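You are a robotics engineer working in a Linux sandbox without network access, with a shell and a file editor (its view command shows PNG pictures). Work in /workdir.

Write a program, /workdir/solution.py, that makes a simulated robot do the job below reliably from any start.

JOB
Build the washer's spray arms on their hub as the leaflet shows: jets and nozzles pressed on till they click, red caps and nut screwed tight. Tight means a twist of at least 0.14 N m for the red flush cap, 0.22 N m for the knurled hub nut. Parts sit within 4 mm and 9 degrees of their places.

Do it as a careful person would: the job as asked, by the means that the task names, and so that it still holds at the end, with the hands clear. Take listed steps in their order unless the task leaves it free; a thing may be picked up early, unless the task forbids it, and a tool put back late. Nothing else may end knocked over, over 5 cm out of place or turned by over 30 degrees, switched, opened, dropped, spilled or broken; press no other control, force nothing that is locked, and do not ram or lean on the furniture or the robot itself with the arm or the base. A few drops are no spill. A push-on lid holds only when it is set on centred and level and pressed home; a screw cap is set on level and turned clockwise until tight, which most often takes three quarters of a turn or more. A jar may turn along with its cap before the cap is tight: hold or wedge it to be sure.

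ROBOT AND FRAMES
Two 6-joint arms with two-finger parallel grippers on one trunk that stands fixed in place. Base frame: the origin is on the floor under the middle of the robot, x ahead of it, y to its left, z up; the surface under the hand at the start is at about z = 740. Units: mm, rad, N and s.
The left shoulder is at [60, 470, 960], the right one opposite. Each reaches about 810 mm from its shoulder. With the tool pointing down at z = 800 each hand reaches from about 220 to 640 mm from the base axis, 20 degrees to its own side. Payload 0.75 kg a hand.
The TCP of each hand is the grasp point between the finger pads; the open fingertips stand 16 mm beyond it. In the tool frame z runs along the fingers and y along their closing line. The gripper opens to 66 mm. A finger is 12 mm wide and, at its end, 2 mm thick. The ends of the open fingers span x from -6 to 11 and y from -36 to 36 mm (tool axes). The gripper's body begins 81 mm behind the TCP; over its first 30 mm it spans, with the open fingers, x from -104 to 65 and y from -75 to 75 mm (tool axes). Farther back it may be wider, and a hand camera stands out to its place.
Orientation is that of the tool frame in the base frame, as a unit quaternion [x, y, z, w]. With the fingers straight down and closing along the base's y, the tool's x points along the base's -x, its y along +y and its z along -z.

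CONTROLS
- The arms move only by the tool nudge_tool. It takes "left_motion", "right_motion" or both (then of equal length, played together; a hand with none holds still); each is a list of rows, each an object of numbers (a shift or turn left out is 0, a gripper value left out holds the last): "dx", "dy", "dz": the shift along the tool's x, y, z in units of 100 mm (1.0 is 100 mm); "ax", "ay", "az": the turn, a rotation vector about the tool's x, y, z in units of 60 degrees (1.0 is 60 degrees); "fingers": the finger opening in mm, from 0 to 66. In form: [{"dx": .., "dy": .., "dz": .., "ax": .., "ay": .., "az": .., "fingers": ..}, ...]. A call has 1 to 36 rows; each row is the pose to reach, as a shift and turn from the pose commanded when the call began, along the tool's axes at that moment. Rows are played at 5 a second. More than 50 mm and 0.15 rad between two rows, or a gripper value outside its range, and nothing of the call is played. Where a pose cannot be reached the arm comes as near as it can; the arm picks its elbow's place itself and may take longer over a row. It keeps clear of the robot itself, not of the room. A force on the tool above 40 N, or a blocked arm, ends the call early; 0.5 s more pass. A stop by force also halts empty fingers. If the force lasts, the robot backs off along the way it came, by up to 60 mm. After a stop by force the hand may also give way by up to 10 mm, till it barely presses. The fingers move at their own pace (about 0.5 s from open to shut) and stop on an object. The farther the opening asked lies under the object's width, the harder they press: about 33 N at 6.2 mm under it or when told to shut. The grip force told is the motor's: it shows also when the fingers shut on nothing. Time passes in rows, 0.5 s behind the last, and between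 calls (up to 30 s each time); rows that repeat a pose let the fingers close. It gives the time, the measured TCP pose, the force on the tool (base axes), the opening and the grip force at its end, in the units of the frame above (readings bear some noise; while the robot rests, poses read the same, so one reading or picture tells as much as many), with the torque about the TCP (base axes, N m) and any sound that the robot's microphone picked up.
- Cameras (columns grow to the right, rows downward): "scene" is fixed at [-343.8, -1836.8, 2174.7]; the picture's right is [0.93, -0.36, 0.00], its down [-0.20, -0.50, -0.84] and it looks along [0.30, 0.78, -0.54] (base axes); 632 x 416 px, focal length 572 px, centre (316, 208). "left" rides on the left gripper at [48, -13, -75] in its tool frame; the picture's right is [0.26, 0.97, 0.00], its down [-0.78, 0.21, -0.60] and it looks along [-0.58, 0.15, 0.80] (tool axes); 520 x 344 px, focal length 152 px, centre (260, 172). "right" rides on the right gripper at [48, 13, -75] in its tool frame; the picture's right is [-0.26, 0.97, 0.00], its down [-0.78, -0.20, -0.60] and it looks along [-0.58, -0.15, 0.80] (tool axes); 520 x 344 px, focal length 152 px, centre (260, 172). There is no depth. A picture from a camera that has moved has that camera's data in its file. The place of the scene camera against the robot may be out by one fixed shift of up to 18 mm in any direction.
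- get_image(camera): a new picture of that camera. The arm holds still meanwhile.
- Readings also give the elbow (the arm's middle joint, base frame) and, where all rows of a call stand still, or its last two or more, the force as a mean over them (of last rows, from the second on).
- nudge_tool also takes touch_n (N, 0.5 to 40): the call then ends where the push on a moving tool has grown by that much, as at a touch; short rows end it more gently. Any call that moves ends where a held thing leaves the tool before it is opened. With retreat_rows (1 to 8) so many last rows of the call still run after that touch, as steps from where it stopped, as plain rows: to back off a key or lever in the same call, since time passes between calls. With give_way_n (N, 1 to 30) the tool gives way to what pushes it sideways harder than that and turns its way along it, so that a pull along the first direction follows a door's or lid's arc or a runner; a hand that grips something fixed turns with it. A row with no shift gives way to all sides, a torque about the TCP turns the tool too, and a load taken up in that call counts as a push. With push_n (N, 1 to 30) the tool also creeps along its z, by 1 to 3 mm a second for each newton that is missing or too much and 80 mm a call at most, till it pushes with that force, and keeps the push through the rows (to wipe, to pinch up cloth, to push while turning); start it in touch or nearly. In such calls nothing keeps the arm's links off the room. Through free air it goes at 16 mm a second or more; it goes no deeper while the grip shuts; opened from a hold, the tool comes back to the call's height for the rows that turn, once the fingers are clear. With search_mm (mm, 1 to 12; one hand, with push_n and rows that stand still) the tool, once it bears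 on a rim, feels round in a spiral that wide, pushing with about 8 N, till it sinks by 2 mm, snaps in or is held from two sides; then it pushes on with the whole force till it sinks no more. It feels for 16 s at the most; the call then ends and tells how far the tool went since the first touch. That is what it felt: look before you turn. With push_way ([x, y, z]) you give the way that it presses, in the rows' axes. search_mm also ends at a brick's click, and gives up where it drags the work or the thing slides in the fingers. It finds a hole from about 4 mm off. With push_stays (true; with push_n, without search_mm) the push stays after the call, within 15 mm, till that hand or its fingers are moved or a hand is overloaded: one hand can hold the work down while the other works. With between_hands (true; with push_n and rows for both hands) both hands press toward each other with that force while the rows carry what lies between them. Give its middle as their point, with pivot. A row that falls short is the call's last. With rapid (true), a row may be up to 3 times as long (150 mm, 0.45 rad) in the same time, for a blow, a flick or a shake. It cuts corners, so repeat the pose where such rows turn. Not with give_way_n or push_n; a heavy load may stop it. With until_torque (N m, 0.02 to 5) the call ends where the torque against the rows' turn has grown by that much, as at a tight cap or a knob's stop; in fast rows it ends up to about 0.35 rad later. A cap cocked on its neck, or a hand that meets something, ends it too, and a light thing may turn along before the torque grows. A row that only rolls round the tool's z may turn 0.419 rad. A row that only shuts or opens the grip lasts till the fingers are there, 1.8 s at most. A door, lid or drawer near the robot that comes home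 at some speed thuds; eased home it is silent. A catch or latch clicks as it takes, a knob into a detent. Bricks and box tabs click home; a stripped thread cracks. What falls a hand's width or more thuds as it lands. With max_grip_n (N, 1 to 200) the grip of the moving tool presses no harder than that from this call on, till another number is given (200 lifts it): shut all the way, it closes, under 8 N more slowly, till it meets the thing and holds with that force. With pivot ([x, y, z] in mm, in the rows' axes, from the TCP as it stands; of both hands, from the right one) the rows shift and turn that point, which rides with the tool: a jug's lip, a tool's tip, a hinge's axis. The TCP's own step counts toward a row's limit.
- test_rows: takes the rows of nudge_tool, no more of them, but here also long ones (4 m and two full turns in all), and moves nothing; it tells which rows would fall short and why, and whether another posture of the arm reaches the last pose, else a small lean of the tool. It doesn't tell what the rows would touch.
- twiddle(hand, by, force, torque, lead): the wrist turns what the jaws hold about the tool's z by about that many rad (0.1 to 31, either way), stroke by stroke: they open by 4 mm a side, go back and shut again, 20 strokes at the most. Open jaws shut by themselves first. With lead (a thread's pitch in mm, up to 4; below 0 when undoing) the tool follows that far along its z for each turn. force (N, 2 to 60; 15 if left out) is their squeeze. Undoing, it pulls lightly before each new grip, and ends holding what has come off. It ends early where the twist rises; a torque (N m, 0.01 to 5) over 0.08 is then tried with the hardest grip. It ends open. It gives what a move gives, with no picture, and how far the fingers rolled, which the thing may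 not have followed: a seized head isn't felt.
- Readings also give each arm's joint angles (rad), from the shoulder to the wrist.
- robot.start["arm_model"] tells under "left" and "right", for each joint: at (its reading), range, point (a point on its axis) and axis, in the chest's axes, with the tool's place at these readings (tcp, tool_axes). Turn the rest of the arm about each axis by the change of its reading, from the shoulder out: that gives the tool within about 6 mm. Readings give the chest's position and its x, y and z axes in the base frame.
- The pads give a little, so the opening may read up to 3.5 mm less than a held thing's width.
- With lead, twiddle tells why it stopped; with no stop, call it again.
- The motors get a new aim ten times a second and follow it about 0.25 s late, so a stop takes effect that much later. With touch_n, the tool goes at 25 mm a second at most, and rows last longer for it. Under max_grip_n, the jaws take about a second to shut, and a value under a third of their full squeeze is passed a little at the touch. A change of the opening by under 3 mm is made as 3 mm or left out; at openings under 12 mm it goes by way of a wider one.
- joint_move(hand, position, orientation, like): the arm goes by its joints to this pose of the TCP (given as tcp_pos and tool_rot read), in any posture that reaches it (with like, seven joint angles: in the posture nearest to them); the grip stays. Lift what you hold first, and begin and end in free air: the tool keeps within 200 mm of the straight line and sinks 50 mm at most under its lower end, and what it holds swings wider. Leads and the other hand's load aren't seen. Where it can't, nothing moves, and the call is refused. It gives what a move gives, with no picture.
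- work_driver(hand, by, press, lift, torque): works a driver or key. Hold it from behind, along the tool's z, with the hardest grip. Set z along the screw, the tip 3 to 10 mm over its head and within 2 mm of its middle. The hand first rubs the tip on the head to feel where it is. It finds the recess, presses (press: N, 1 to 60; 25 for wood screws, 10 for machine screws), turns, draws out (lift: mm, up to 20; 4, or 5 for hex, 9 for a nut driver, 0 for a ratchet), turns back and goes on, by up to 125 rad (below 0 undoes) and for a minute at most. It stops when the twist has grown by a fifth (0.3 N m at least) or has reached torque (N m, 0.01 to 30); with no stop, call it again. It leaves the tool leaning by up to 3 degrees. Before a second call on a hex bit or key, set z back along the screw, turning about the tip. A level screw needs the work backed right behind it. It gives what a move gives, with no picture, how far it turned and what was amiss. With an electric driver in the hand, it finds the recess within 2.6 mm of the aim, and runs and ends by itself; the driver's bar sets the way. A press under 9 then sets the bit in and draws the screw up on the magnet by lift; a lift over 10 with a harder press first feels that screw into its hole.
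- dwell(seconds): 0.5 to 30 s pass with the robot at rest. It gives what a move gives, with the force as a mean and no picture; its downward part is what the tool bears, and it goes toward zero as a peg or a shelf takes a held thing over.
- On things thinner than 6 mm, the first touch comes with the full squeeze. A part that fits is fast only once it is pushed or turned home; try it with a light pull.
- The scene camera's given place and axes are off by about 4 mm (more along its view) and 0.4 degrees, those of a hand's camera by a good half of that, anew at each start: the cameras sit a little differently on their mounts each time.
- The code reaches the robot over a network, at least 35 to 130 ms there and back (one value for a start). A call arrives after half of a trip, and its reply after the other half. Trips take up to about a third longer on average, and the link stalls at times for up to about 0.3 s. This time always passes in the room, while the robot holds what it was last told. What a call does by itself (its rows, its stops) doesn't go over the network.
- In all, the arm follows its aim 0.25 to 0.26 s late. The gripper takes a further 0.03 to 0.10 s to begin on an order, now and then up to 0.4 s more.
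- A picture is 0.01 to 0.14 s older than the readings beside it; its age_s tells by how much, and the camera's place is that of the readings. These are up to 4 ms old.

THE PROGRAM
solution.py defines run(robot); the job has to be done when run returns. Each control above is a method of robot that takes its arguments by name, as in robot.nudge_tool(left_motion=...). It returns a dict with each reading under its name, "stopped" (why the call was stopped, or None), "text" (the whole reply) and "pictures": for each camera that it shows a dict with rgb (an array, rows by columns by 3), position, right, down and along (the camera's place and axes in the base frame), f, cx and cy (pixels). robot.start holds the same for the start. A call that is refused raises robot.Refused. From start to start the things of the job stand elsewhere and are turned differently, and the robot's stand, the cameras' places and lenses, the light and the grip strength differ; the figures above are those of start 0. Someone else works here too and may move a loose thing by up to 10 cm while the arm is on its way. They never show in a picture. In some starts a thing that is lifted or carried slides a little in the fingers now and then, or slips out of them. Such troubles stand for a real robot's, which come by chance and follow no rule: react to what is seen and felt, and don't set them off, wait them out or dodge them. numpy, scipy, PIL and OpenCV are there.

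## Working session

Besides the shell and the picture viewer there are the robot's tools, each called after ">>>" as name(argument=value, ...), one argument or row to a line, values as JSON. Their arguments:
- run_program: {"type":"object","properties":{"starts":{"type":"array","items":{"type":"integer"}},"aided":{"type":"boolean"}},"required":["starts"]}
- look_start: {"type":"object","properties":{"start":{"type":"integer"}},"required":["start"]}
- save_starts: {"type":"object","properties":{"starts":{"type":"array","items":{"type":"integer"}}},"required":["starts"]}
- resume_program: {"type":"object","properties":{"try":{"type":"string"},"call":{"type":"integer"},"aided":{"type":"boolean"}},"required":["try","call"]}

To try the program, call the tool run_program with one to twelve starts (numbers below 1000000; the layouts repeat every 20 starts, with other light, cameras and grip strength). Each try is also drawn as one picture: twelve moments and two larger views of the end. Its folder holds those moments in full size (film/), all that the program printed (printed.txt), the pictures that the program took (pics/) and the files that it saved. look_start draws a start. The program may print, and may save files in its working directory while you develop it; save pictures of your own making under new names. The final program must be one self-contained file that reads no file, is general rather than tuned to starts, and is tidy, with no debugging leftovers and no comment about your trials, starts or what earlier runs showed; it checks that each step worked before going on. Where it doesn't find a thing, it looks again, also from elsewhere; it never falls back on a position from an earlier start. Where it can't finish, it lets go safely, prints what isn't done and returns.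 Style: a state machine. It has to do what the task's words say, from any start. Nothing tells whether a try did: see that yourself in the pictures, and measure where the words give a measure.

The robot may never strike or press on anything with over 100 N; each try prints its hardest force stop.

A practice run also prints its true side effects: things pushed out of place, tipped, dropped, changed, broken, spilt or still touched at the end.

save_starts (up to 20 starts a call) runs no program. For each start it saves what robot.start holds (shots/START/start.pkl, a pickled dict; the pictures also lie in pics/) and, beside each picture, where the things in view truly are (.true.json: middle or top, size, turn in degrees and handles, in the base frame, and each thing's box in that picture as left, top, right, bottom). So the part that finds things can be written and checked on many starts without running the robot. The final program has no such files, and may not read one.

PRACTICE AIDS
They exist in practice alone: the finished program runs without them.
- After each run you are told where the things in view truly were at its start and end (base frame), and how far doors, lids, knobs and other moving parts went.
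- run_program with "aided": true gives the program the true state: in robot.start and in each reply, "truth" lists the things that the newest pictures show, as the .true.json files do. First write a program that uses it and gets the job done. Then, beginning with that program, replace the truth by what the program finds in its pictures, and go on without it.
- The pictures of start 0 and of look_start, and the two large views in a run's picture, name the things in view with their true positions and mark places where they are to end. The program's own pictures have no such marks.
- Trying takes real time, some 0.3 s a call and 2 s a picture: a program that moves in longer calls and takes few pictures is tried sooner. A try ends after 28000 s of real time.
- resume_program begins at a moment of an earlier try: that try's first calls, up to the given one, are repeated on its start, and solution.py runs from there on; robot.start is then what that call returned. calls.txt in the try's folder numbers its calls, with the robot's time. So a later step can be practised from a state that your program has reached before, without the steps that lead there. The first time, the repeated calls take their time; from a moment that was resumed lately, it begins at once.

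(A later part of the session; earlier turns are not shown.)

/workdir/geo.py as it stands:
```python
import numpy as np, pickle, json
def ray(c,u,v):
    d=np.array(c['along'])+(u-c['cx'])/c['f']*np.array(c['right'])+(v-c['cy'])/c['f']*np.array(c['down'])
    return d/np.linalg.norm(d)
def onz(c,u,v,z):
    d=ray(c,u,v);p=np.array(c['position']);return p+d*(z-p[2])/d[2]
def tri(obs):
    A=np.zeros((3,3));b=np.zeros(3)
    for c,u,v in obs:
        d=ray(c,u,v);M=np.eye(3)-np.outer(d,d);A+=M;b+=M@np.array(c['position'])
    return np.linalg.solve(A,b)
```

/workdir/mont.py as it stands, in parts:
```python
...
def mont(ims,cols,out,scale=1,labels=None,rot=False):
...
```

View /workdir/v/a.png

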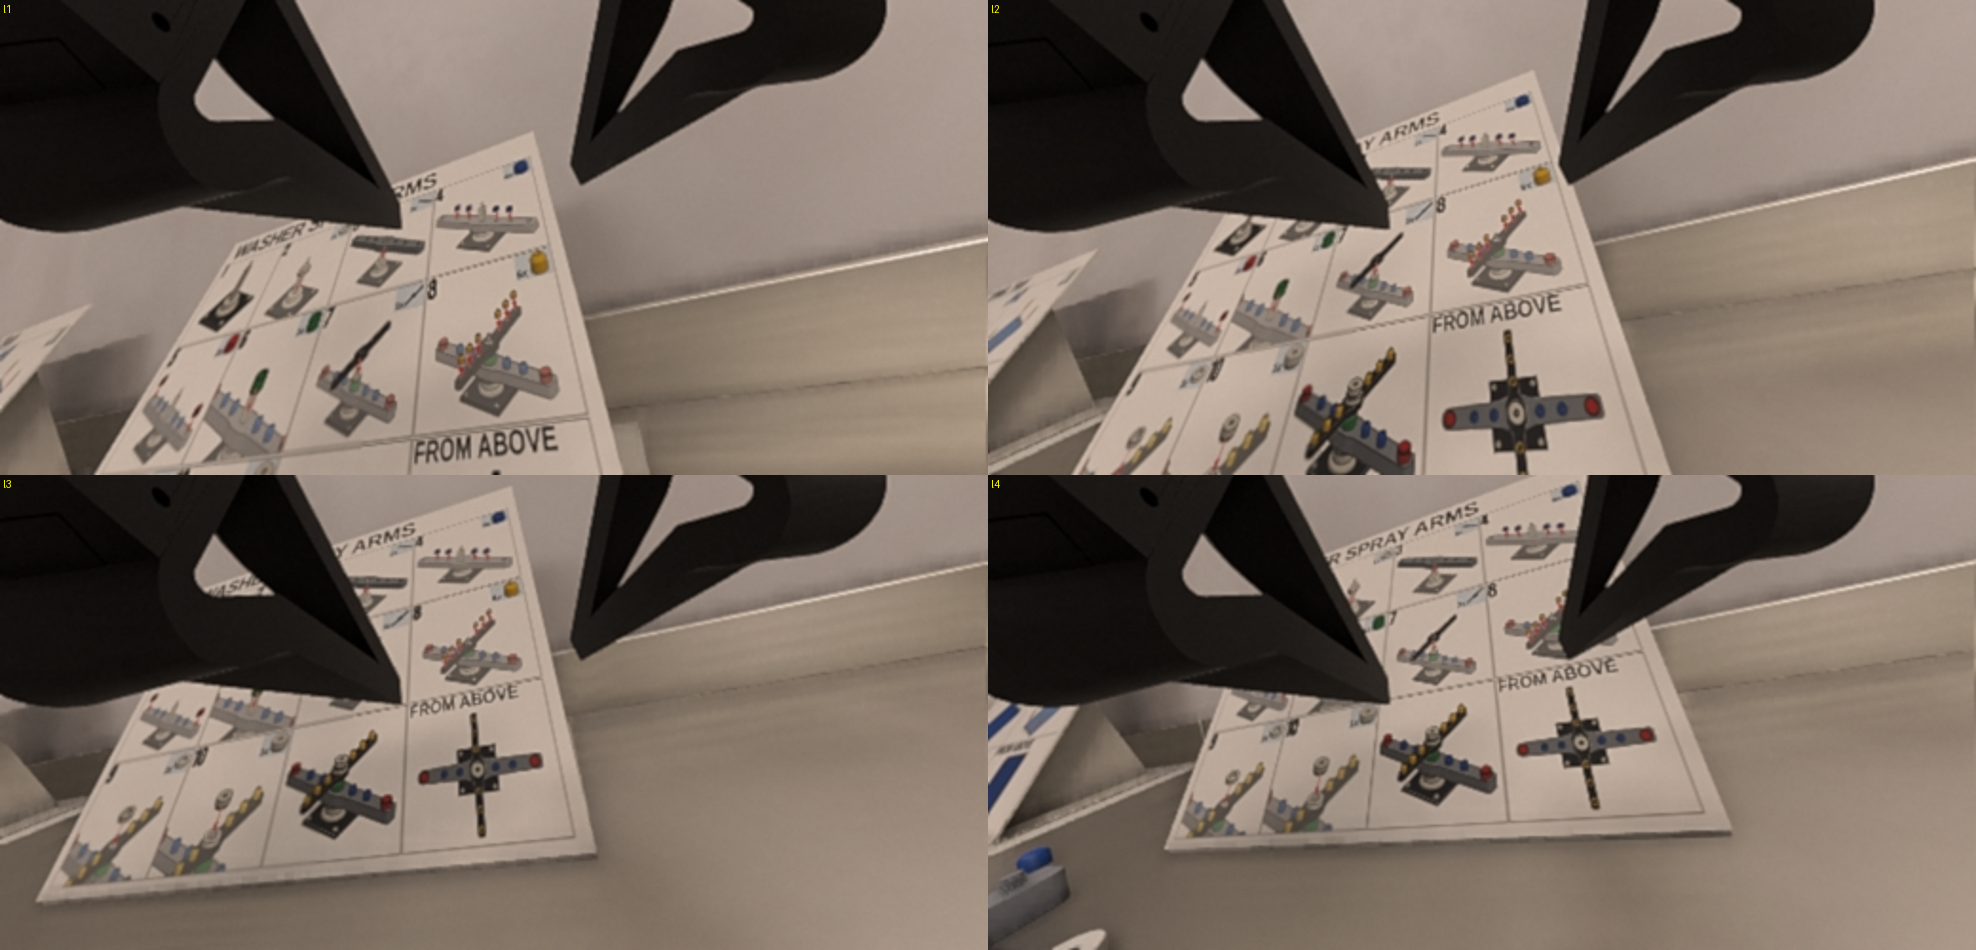

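View /workdir/v/b.png

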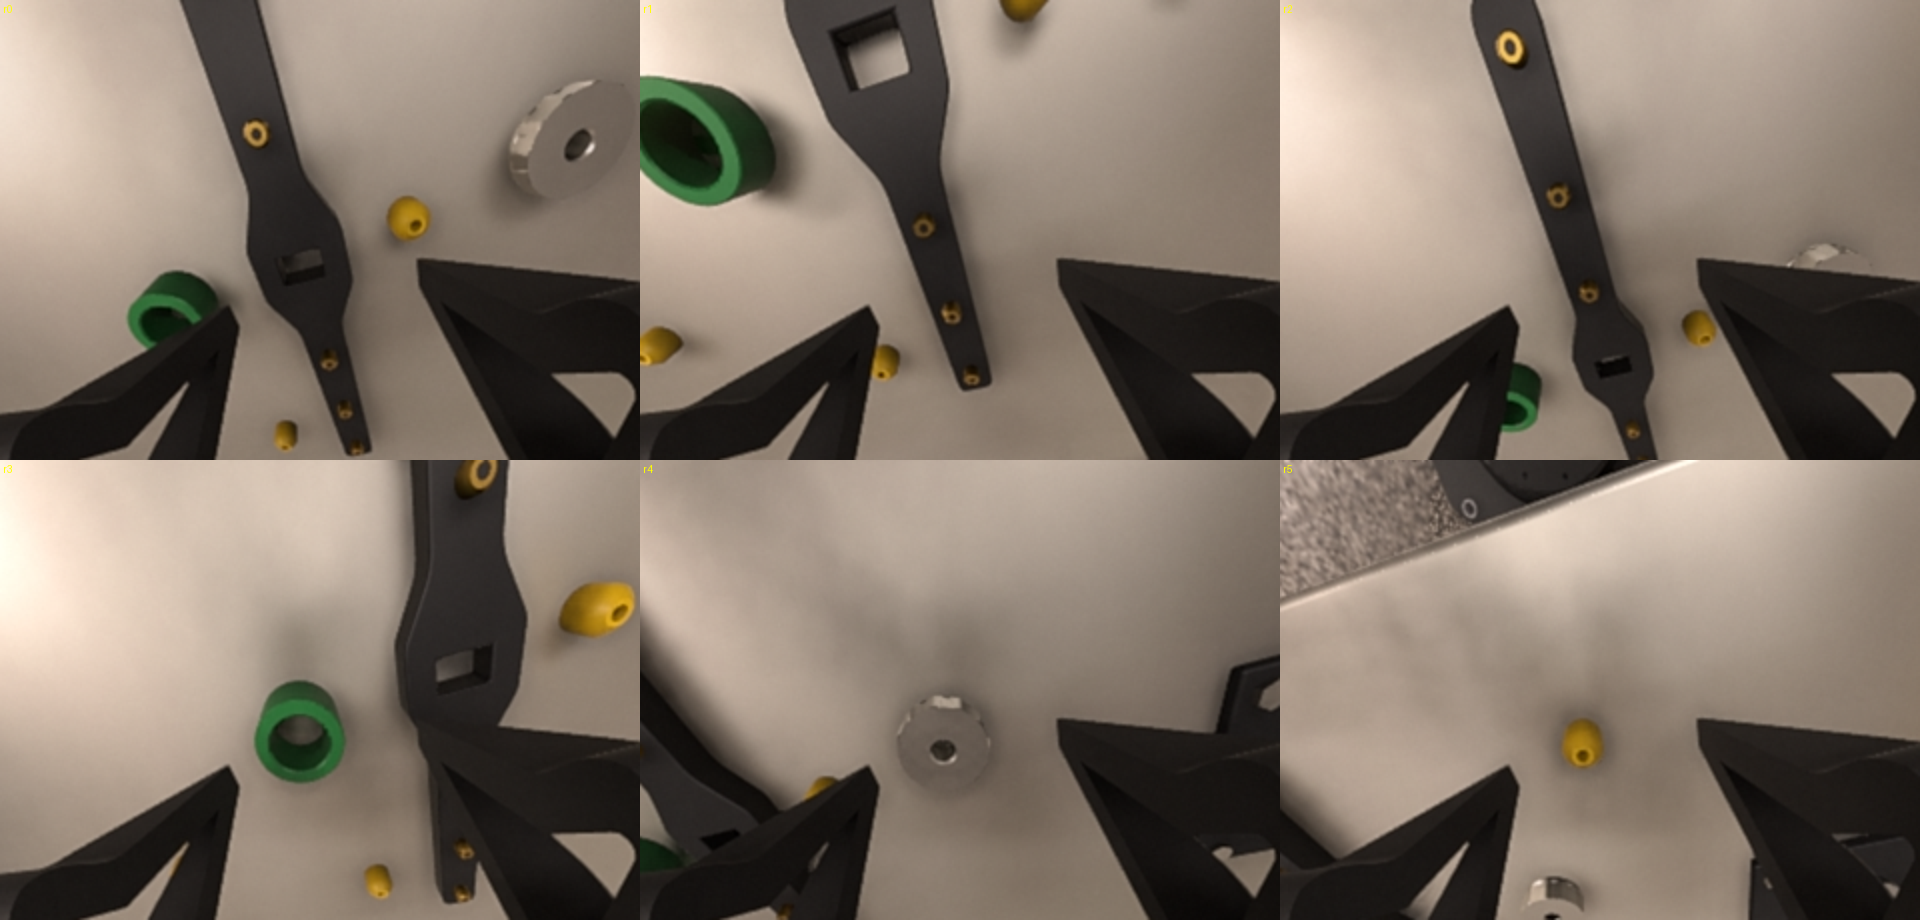

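View /workdir/v/c.png

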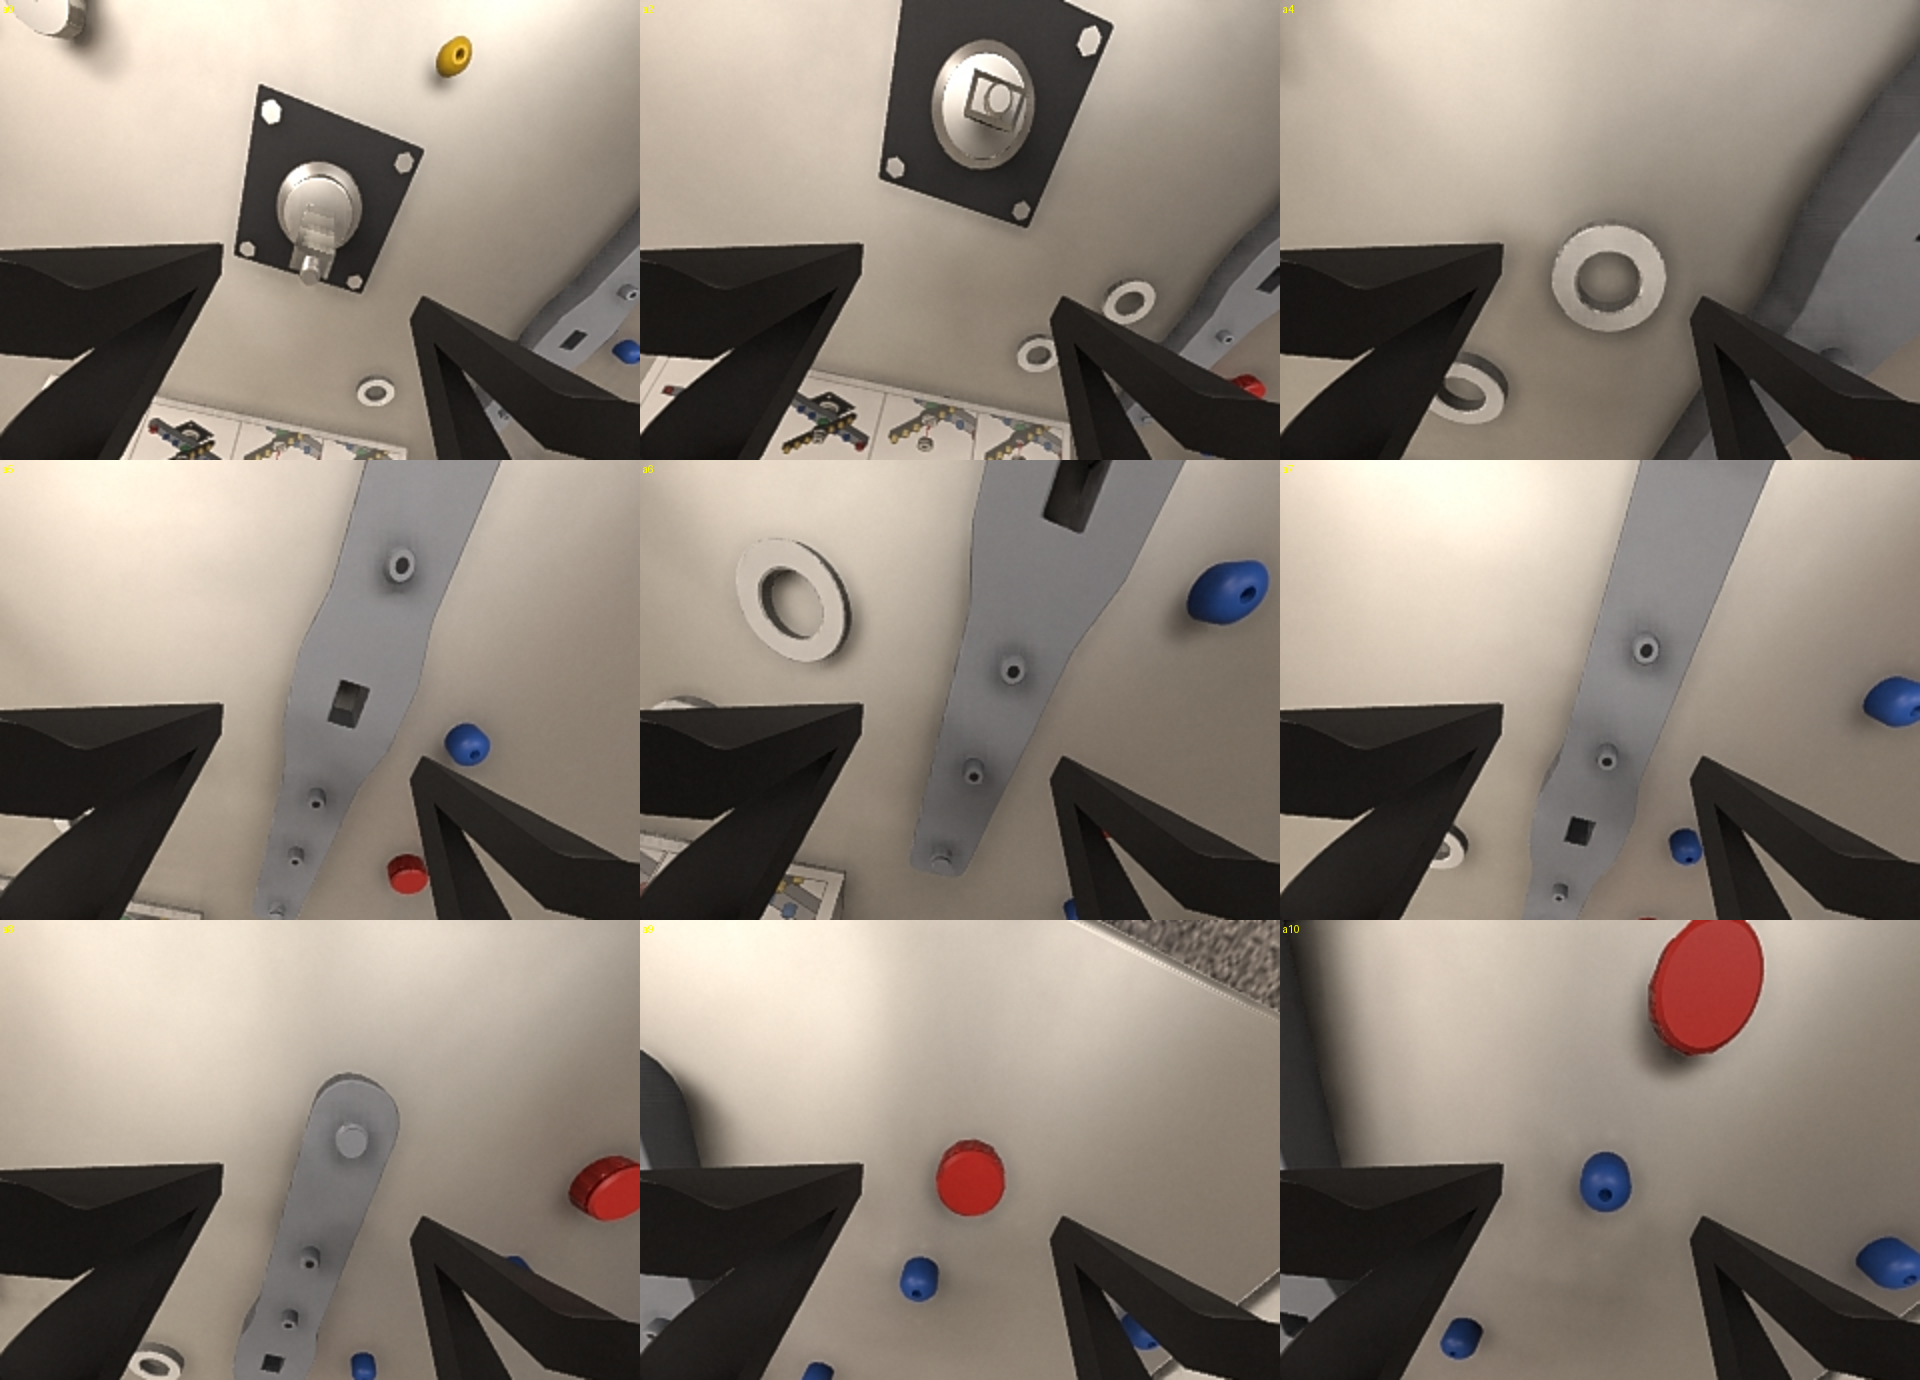

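```bash
cd /workdir; cat >> geo.py <<'E'
import cv2
def proj(c,P):
    d=np.asarray(P,float)-np.array(c['position']); z=d@np.array(c['along'])
    return np.stack([c['cx']+c['f']*(d@np.array(c['right']))/z, c['cy']+c['f']*(d@np.array(c['down']))/z],-1),z
def ortho(c,x0,x1,y0,y1,z,res):
    xs=np.arange(x1,x0,-res);ys=np.arange(y1,y0,-res)
    X,Y=np.meshgrid(xs,ys,indexing='ij');uv,d=proj(c,np.stack([X,Y,0*X+z],-1))
    uv[d<1]=-10
    return cv2.remap(c['rgb'],uv[...,0].astype('f4')-0.5,uv[...,1].astype('f4')-0.5,cv2.INTER_CUBIC)
E
python3 -c "
from geo import *;from mont import *
ims=[]
for s in range(20):
    d=pickle.load(open(f'shots/{s}/start.pkl','rb'))
    S=d['pictures']['scene']
    im=ortho(S,200,900,-700,700,740,2.8).copy()
    for x in range(200,901,100): cv2.line(im,(0,int((900-x)/2.8)),(500,int((900-x)/2.8)),(0,255,255) if x==500 else (90,90,90),1)
    for y in range(-700,701,100): cv2.line(im,(int((700-y)/2.8),0),(int((700-y)/2.8),250),(0,255,255) if y==0 else (90,90,90),1)
    for sy in (470,-470): cv2.circle(im,(int((700-sy)/2.8),int((900-60)/2.8)),int(597/2.8),(255,0,0),1)
    ims.append(im)
    print(s,np.round(S['position']),round(S['f']),d['left_tcp_pos'],d['right_tcp_pos'],d['chest position'],d['pictures']['left']['f'],d['pictures']['right']['f'])
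mont(ims,4,'v/a.png',1,list(range(20)))
"
```

```text
0 [ -344. -1837.  2175.] 572 [371.6, 327.0, 1061.8] [286.8, -30.0, 1081.4] [0.2, 0.1, 960.0] 152.4 152.4
1 [-589. 1668. 2071.] 572 [331.0, 257.1, 1106.2] [347.1, -60.9, 1017.8] [-0.2, -0.2, 960.0] 152.4 152.4
2 [ -744. -1078.  2113.] 572 [329.8, 127.6, 1019.6] [301.5, -185.4, 1095.6] [0.2, -0.1, 960.0] 152.4 152.4
3 [   82. -1166.  1773.] 400 [318.2, 155.6, 1020.1] [344.5, -73.0, 1018.2] [-0.0, -0.1, 959.9] 152.4 152.4
4 [  -19. -1545.  1252.] 458 [335.1, 112.3, 1019.5] [322.6, -143.3, 1020.3] [0.0, -0.0, 960.0] 152.4 152.4
5 [ -442. -1316.  1731.] 572 [333.9, 115.6, 1019.0] [324.2, -139.8, 1020.2] [0.1, 0.0, 960.0] 152.4 152.4
6 [   48. -1360.  1758.] 428 [392.6, 209.2, 1019.8] [316.8, -156.7, 1020.7] [-0.1, -0.2, 960.1] 152.4 152.4
7 [-1334. -1005.  1826.] 572 [303.0, 183.3, 1072.1] [280.7, -65.6, 1084.6] [-0.1, -0.1, 959.9] 152.4 152.4
8 [-1332.  -806.  2092.] 572 [310.0, 170.6, 1097.4] [273.8, -92.3, 1074.4] [-0.1, -0.0, 960.0] 152.4 152.4
9 [ -625. -1986.  2064.] 572 [262.5, 123.9, 1094.8] [325.8, -135.6, 1019.6] [0.1, 0.1, 960.0] 152.4 152.4
10 [ -344. -1616.  1681.] 572 [351.4, 36.9, 1017.9] [322.9, -266.4, 1116.7] [0.1, 0.0, 960.0] 152.4 152.4
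11 [-1080.  1305.  2254.] 572 [332.1, 120.3, 1019.5] [325.0, -137.8, 1020.1] [-0.1, 0.0, 960.1] 152.4 152.4
12 [   25. -1041.  1991.] 572 [324.9, 141.3, 1061.2] [314.0, -161.5, 1062.4] [-0.0, -0.3, 960.1] 152.4 152.4
13 [ -210. -1831.  1563.] 515 [280.7, 68.1, 1045.0] [367.5, -298.1, 1079.6] [0.1, -0.0, 960.1] 152.4 152.4
14 [-381. 1617. 2077.] 572 [280.5, 72.7, 1075.2] [308.0, -174.5, 1078.8] [-0.0, -0.1, 960.2] 152.4 152.4
15 [  274. -1009.  1890.] 442 [416.8, 335.7, 1067.4] [342.5, -82.0, 1019.0] [0.0, 0.0, 959.8] 152.4 152.4
16 [ -278. -1596.  1972.] 572 [317.4, 157.0, 1020.4] [263.7, -118.4, 1079.3] [-0.1, 0.1, 959.9] 152.4 152.4
17 [  -27. -1750.  1391.] 530 [322.3, 145.5, 1046.0] [335.0, -111.7, 1041.1] [-0.1, 0.0, 960.0] 152.4 152.4
18 [ -87. 1606. 2086.] 572 [269.4, 106.6, 1072.7] [278.3, -75.9, 1079.6] [0.1, 0.0, 960.1] 152.4 152.4
19 [ -188. -1669.  1502.] 508 [298.0, 192.8, 1126.1] [337.5, -103.3, 1045.8] [-0.2, -0.1, 959.8] 152.4 152.4
```

View /workdir/v/a.png

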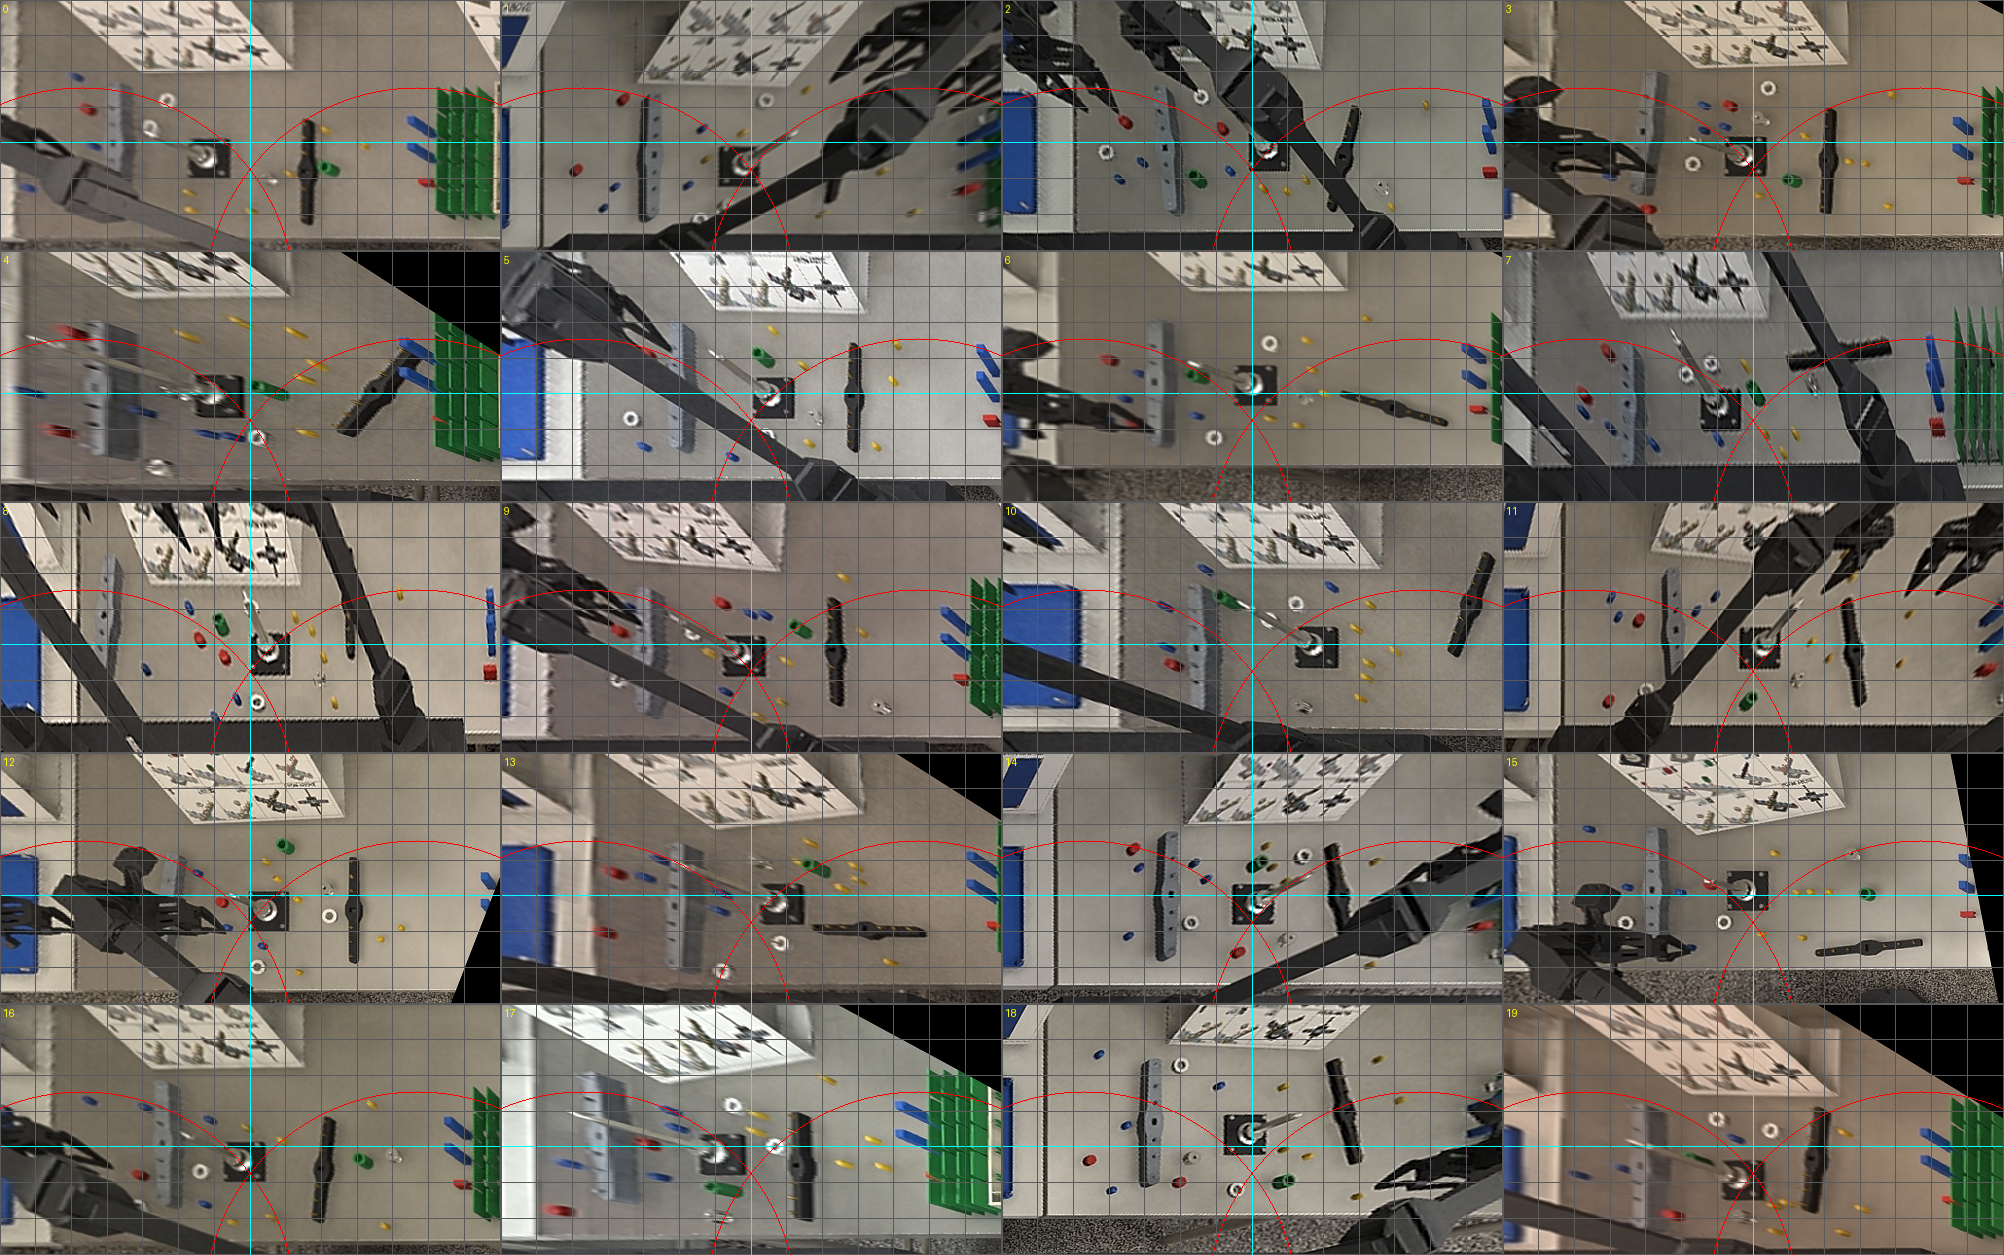

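```bash
cd /workdir; cat > kin.py <<'E'
import numpy as np
from scipy.spatial.transform import Rotation as Rot
np.set_printoptions(precision=2, suppress=True, linewidth=170)
def Rx(a): c,s=np.cos(a),np.sin(a); return np.array([[1,0,0],[0,c,-s],[0,s,c]])
def Ry(a): c,s=np.cos(a),np.sin(a); return np.array([[c,0,s],[0,1,0],[-s,0,c]])
def Rz(a): c,s=np.cos(a),np.sin(a); return np.array([[c,-s,0],[s,c,0],[0,0,1]])
UP=np.array([59.55,0,300.]); FORE=300.; HAND=199.8
def fk(side,q):
    # side +1 left, -1 right; q six angles
    R0=Rz(-side*q[0]); R1=R0@Ry(q[1]); p=np.array([60,470.*side,960])+R1@UP
    R2=R1@Ry(q[2]); p=p+R2[:,2]*FORE
    R=R2@Rz(-side*q[3])@Ry(q[4])@Rz(-side*q[5])
    return p+R[:,2]*HAND,R
def ik(side,p,R):
    w=p-R[:,2]*HAND-np.array([60,470.*side,960])
    a=np.arctan2(w[1],w[0]); r=np.hypot(w[0],w[1]); d=np.linalg.norm(w); U=np.linalg.norm(UP); off=np.arctan2(UP[0],UP[2])
    c=(d*d-U*U-FORE*FORE)/(2*U*FORE)
    if abs(c)>1: return None
    e=np.arccos(c); q1=np.arctan2(r,w[2])-np.arctan2(FORE*np.sin(e),U+FORE*np.cos(e))-off; q2=e+off
    M=(Rz(a)@Ry(q1+q2)).T@R
    q4=np.arccos(np.clip(M[2,2],-1,1)); q3=np.arctan2(M[1,2],M[0,2]); q5=np.arctan2(M[2,1],-M[2,0])
    return np.array([-side*a,q1,q2,-side*q3,q4,-side*q5])
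def six(q): return np.array([q[0],q[1],q[3],q[4],q[5],q[6]])
def tool(yaw,tilt): return Rz(yaw)@Ry(np.pi-tilt)
E
python3 -c "
from kin import *;import pickle
P=pickle.load(open('runs/004_start0/pics.pkl','rb'))
for k,p in P.items():
    side=1 if k[0]=='a' else -1
    q=six(p['q']);t,R=fk(side,q)
    print(k,t-p['tcp'],np.degrees(Rot.from_matrix(R.T@p['R']).as_rotvec()),(ik(side,p['tcp'],p['R'])-q)*1000, p['R'].T@(p['position']-p['tcp']),np.round(p['R'].T@p['along'],3))
d=pickle.load(open('shots/0/start.pkl','rb'))
for n,s in(('left',1),('right',-1)):
    print(fk(s,six(d['arm_model'][n]['at']))[0]-d['arm_model'][n]['tcp'])
"

```

```text
l1 [ 0.25 -0.36 -0.39] [-0.07 -0.    0.02] [ 0.4  -0.81  0.19 -3.1  -0.8   3.47] [ 48.33  11.8  -75.27] [-0.58 -0.15  0.8 ]
l2 [ 0.29 -0.47 -0.51] [-0.12  0.01  0.03] [ 0.25 -1.09  0.2  -3.17 -2.02  3.66] [ 48.54  11.76 -75.28] [-0.58 -0.15  0.8 ]
l3 [0.27 0.04 0.16] [ 0.11 -0.05  0.01] [  0.97  -0.46   2.05 -12.91   0.41  13.36] [ 48.18  11.7  -75.47] [-0.57 -0.15  0.81]
l4 [ 0.26 -0.19 -0.07] [-0.02 -0.03  0.08] [ 0.41 -0.78  1.59 -1.65 -1.15  3.4 ] [ 48.14  11.83 -75.31] [-0.58 -0.15  0.8 ]
l5 [ 0.13 -0.41  0.3 ] [ 0.02 -0.04 -0.03] [ 0.83  1.6  -1.86 -2.36  0.4   2.  ] [ 47.93  11.68 -75.39] [-0.58 -0.15  0.8 ]
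r0 [0.09 0.23 0.15] [-0.05  0.04  0.14] [-0.76 -0.32  1.22  1.41 -0.87  0.9 ] [ 48.    11.6  -74.73] [-0.58 -0.15  0.8 ]
r1 [0.22 0.39 0.37] [ 0.1   0.02 -0.03] [ 0.09  0.11  1.11 -1.36  0.11  0.07] [ 47.7   11.55 -74.77] [-0.58 -0.15  0.8 ]
r2 [ 0.03 -0.15 -0.28] [-0.02 -0.09  0.12] [ 0.7  -1.08  0.8  -1.12 -1.13  3.51] [ 47.5   11.61 -74.83] [-0.58 -0.15  0.8 ]
r3 [-0.11  0.3   0.42] [0.04 0.   0.13] [-0.45  0.9   0.05 -0.72 -0.56  2.33] [ 48.02  11.36 -75.11] [-0.58 -0.15  0.8 ]
r4 [-0.29  0.52  0.42] [ 0.01 -0.02  0.16] [-0.88 -0.03  1.61 -0.47 -1.64  2.08] [ 47.95  11.61 -74.67] [-0.58 -0.15  0.8 ]
r5 [-0.05 -0.3  -0.46] [-0.1  -0.06  0.03] [ 0.18 -1.26  0.77  0.1  -1.57  0.7 ] [ 47.95  11.66 -74.89] [-0.58 -0.15  0.8 ]
a0 [0.27 0.46 0.08] [-0.04  0.01 -0.04] [ 1.11  1.15 -1.84 -0.4   1.34  1.81] [ 48.58 -11.9  -74.49] [-0.58  0.15  0.8 ]
a1 [0.27 0.16 0.44] [-0.08  0.08 -0.  ] [ 0.58  2.1  -2.52 -0.16  2.47  0.61] [ 48.47 -12.45 -74.53] [-0.58  0.15  0.8 ]
a2 [ 0.06  0.24 -1.06] [ 0.09 -0.14  0.06] [  0.44 -11.52  19.44  -0.17 -10.82  -0.55] [ 48.4  -12.61 -73.31] [-0.57  0.15  0.8 ]
a3 [-0.33  0.39 -0.32] [-0.05 -0.07  0.02] [ 0.89  0.7  -2.5  -1.35  1.03  1.12] [ 48.66 -12.3  -74.59] [-0.58  0.15  0.8 ]
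a4 [ 0.43 -0.38  0.69] [-0.08  0.11  0.01] [-0.11  0.93  0.7  -0.68  0.67  0.06] [ 48.65 -12.64 -74.89] [-0.58  0.15  0.8 ]
a5 [ 0.5   0.36 -0.08] [-0.06  0.04  0.06] [ 1.38 -0.63  0.83 -0.9   0.8   0.86] [ 48.55 -12.24 -74.43] [-0.58  0.15  0.8 ]
a6 [-0.15 -0.93  0.26] [-0.12  0.08 -0.07] [-1.1   1.41 -1.78 -1.92  2.2   0.87] [ 48.55 -12.44 -74.64] [-0.58  0.15  0.8 ]
a7 [ 0.05  0.15 -0.67] [-0.09 -0.08  0.06] [ 1.36 -1.83  0.26 -2.54  0.83  2.06] [ 48.55 -12.45 -74.32] [-0.58  0.15  0.8 ]
a8 [-0.19  0.4  -0.39] [-0.04 -0.11  0.03] [ 1.67 -0.92 -0.42 -1.98 -0.1   2.66] [ 48.5  -12.15 -74.32] [-0.58  0.15  0.8 ]
a9 [ 0.04  0.07 -0.03] [0.04 0.03 0.03] [-0.21  0.07 -0.31  1.21  0.83 -1.68] [ 48.58 -12.64 -74.53] [-0.58  0.15  0.8 ]
a10 [-0.02  0.22 -0.38] [ 0.01 -0.03 -0.05] [ 0.6  -1.25  0.23  0.18  0.52  1.4 ] [ 48.35 -12.15 -74.63] [-0.58  0.15  0.8 ]
[ -0.12  -0.04 959.92]
[ -0.04  -0.03 959.95]
```

```bash
cd /workdir; cat > lib1.py <<'E'
import pickle, time
class Arm:
    def __init__(s, robot, name):
        s.r=robot; s.n=name; s.side=1 if name=='left' else -1; s.read(robot.start); s.cp=s.p.copy(); s.cR=s.R.copy(); s.log=[]
    def read(s, rep):
        s.rep=rep
        s.p=np.array(rep[s.n+'_tcp_pos'],float); s.R=Rot.from_quat(rep[s.n+'_tool_rot']).as_matrix()
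        s.F=np.array(rep[s.n+'_force']); s.T=np.array(rep[s.n+'_wrist_torque']); s.open=rep[s.n+'_opening']; s.q=six(rep[s.n+'_joint angles'])
    def rec(s,tag):
        s.log.append(dict(tag=tag,cp=s.cp.copy(),cR=s.cR.copy(),p=s.p,R=s.R,q=s.q,F=s.F,T=s.T,t=s.rep['time_s']))
    def row(s,p,R,f=None):
        d=s.cR.T@(p-s.cp)/100; a=Rot.from_matrix(s.cR.T@R).as_rotvec()/(np.pi/3)
        r=dict(dx=d[0],dy=d[1],dz=d[2],ax=a[0],ay=a[1],az=a[2])
        r={k:float(v) for k,v in r.items()}
        if f is not None: r['fingers']=float(f)
        return r
    def play(s,poses,f=None,tag='',**kw):
        rep=s.r.nudge_tool(**{s.n+'_motion':[s.row(p,R,f) for p,R in poses]},**kw)
        s.read(rep); s.cp,s.cR=poses[-1]; s.rec(tag)
        if rep['stopped']: print('STOP',rep['stopped'])
        return rep
    def go(s,p=None,R=None,f=None,step=35,hold=0,tag='',**kw):
        p=s.cp.copy() if p is None else np.array(p,float); R=s.cR if R is None else R
        assert ik(s.side,p,R) is not None and ik(s.side,p,R)[2]>0.33, ('reach',p)
        rv=Rot.from_matrix(s.cR.T@R).as_rotvec()
        n=max(1,int(np.ceil(max(np.linalg.norm(p-s.cp)/step,np.linalg.norm(rv)/0.14))))
        if n+hold>36:
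            s.go((p+s.cp)/2,s.cR@Rot.from_rotvec(rv/2).as_matrix(),f,step,0,**kw); return s.go(p,R,f,step,hold,**kw)
        poses=[(s.cp+(p-s.cp)*i/n, s.cR@Rot.from_rotvec(rv*i/n).as_matrix()) for i in range(1,n+1)]
        return s.play(poses+[poses[-1]]*hold,f,tag,**kw)
    def jump(s,p,R):
        rep=s.r.joint_move(hand=s.n,position=[float(v) for v in p],orientation=[float(v) for v in Rot.from_matrix(R).as_quat()])
        s.read(rep); s.cp=np.array(p,float); s.cR=R; s.rec('jump'); return rep
    def dwell(s,t):
        rep=s.r.dwell(seconds=t); s.read(rep); s.rec('dwell'); return rep
    def pic(s,cam=None):
        rep=s.r.get_image(camera=cam or s.n)
        p=rep['pictures'][cam or s.n]; p.update(q=s.q.copy(),tcp=s.p.copy(),R=s.R.copy(),side=s.side,cp=s.cp.copy(),cR=s.cR.copy(),F=s.F,T=s.T,open=s.open)
        return p
E
cat > e2.py <<'E'
def run(robot):
    L=Arm(robot,'left'); R=Arm(robot,'right')
    R.go([300,-350,1050],tool(0,0))
    print(L.jump([480,150,950],tool(-0.6,0.55))['text'])
    for i in range(3): L.dwell(1)
    q0=ik(1,L.cp,L.cR)
    for j in range(6):
        for d in [4,8,12,16,24,32,48,64,60,56,48,40,32,24,16,0,-16,0]:
            q=q0.copy(); q[j]+=d*1e-3*(1 if j<3 else 2)
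            L.play([fk(1,q)],tag='j%d'%j)
        L.dwell(1)
    print(L.rep['text'])
    print(robot.test_rows(left_motion=[dict(dz=0.1),dict(dz=3.0)]))
    pickle.dump(L.log,open('log.pkl','wb'))
E
cat kin.py lib1.py e2.py > solution.py
```

```text
(no output)
```

>>> run_program(
  starts=[0],
)

```text
start 0: the program ran to its end; ended at 103 s after 120 calls; force stops 0; side effects: none; picture: runs/005_start0/film.png
truly, at the start (base frame, mm): grey wash arm middle [501.0, 338.0, 756.0], turned 1.0 degrees; black rinse arm middle [430.0, -178.0, 752.0], turned 0.0 degrees; green spacer middle [437.0, -243.0, 753.0], turned -52.0 degrees; white thrust ring middle [555.0, 261.0, 744.0], turned 20.0 degrees; white thrust ring middle [629.0, 213.0, 744.0], turned 131.0 degrees; blue jet middle [385.0, 593.0, 749.0], turned 18.0 degrees; blue jet middle [502.0, 415.0, 749.0], turned 17.0 degrees; blue jet middle [695.0, 466.0, 749.0], turned -66.0 degrees; blue jet middle [390.0, 462.0, 749.0], turned -26.0 degrees; red flush cap middle [331.0, 469.0, 748.0], turned -65.0 degrees; red flush cap middle [604.0, 432.0, 748.0], turned -29.0 degrees; yellow nozzle middle [425.0, -129.0, 748.0], turned 18.0 degrees; yellow nozzle middle [321.0, -24.0, 748.0], turned 177.0 degrees; yellow nozzle middle [548.0, -225.0, 748.0], turned -10.0 degrees; yellow nozzle middle [323.0, 143.0, 748.0], turned 46.0 degrees; yellow nozzle middle [372.0, 148.0, 748.0], turned -154.0 degrees
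truly, at the end (base frame, mm): grey wash arm middle [501.0, 338.0, 756.0], turned 1.0 degrees; black rinse arm middle [430.0, -178.0, 752.0], turned 0.0 degrees; green spacer middle [437.0, -243.0, 753.0], turned -52.0 degrees; white thrust ring middle [555.0, 261.0, 744.0], turned 20.0 degrees; white thrust ring middle [629.0, 213.0, 744.0], turned 131.0 degrees; blue jet middle [385.0, 593.0, 749.0], turned 18.0 degrees; blue jet middle [502.0, 415.0, 749.0], turned 17.0 degrees; blue jet middle [695.0, 466.0, 749.0], turned -66.0 degrees; blue jet middle [390.0, 462.0, 749.0], turned -26.0 degrees; red flush cap middle [331.0, 469.0, 748.0], turned -65.0 degrees; red flush cap middle [604.0, 432.0, 748.0], turned -29.0 degrees; yellow nozzle middle [425.0, -129.0, 748.0], turned 18.0 degrees; yellow nozzle middle [321.0, -24.0, 748.0], turned 177.0 degrees; yellow nozzle middle [548.0, -225.0, 748.0], turned -10.0 degrees; yellow nozzle middle [323.0, 143.0, 748.0], turned 46.0 degrees; yellow nozzle middle [372.0, 148.0, 748.0], turned -154.0 degrees
time_s: 4.4
left_tcp_pos: [479.9, 153.7, 944.6]
left_tool_rot: [0.28, 0.923, -0.079, 0.25]
left_force: [0.4, -0.4, 3.0]
left_wrist_torque: [0.04, 0.1, 0.08]
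left_opening: 66.0
left_finger_force: 0.0
left_joint angles: [0.656, 0.304, 0.0, 1.648, -0.047, 0.661, 0.098]
left_elbow: [176.1, 380.0, 1228.0]
right_tcp_pos: [298.3, -348.9, 1049.3]
right_tool_rot: [0.001, 1.0, 0.005, -0.002]
right_force: [2.6, 1.5, 2.3]
right_wrist_torque: [-0.09, 0.06, -0.07]
right_opening: 66.0
right_finger_force: 0.1
right_joint angles: [0.463, -0.302, 0.0, 1.923, 0.012, 1.52, 0.463]
right_elbow: [30.9, -484.0, 1264.1]
chest position: [0.2, 0.1, 960.0]
chest axes: [[1.0, 0.0, 0.0], [0.0, 1.0, 0.0], [0.0, 0.0, 1.0]]
time_s: 102.8
left_tcp_pos: [477.3, 152.5, 938.6]
left_tool_rot: [0.287, 0.923, -0.074, 0.246]
left_force: [-1.0, 1.1, 0.2]
left_mean force: [-1.86, 1.96, -0.21]
left_wrist_torque: [0.02, 0.03, -0.04]
left_opening: 66.0
left_finger_force: 0.1
left_joint angles: [0.663, 0.311, 0.0, 1.655, -0.056, 0.66, 0.094]
left_elbow: [177.1, 379.0, 1227.0]
right_tcp_pos: [297.6, -350.2, 1049.4]
right_tool_rot: [0.001, 1.0, 0.007, -0.001]
right_force: [0.3, 0.4, 0.5]
right_mean force: [0.33, 0.1, -0.25]
right_wrist_torque: [0.03, 0.01, -0.01]
right_opening: 66.0
right_finger_force: 0.1
right_joint angles: [0.457, -0.309, 0.0, 1.929, 0.014, 1.518, 0.457]
right_elbow: [29.0, -485.1, 1264.0]
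chest position: [0.2, 0.1, 960.0]
chest axes: [[1.0, 0.0, 0.0], [0.0, 1.0, 0.0], [0.0, 0.0, 1.0]]
{'stopped': None, 'text': 'left hand would fall short: row 2 (row 2: joint 2 at its end (1 is at the shoulder); short by 16.0 mm and 0.0 rad; no clear posture reaches the last pose from here; it does with the tool turned by [-0.14, -0.209, 0.0] rad about the base axes)', 'left hand would fall short': 'row 2 (row 2: joint 2 at its end (1 is at the shoulder); short by 16.0 mm and 0.0 rad; no clear posture reaches the last pose from here; it does with the tool turned by [-0.14, -0.209, 0.0] rad about the base axes)', 'pictures': {}}
```

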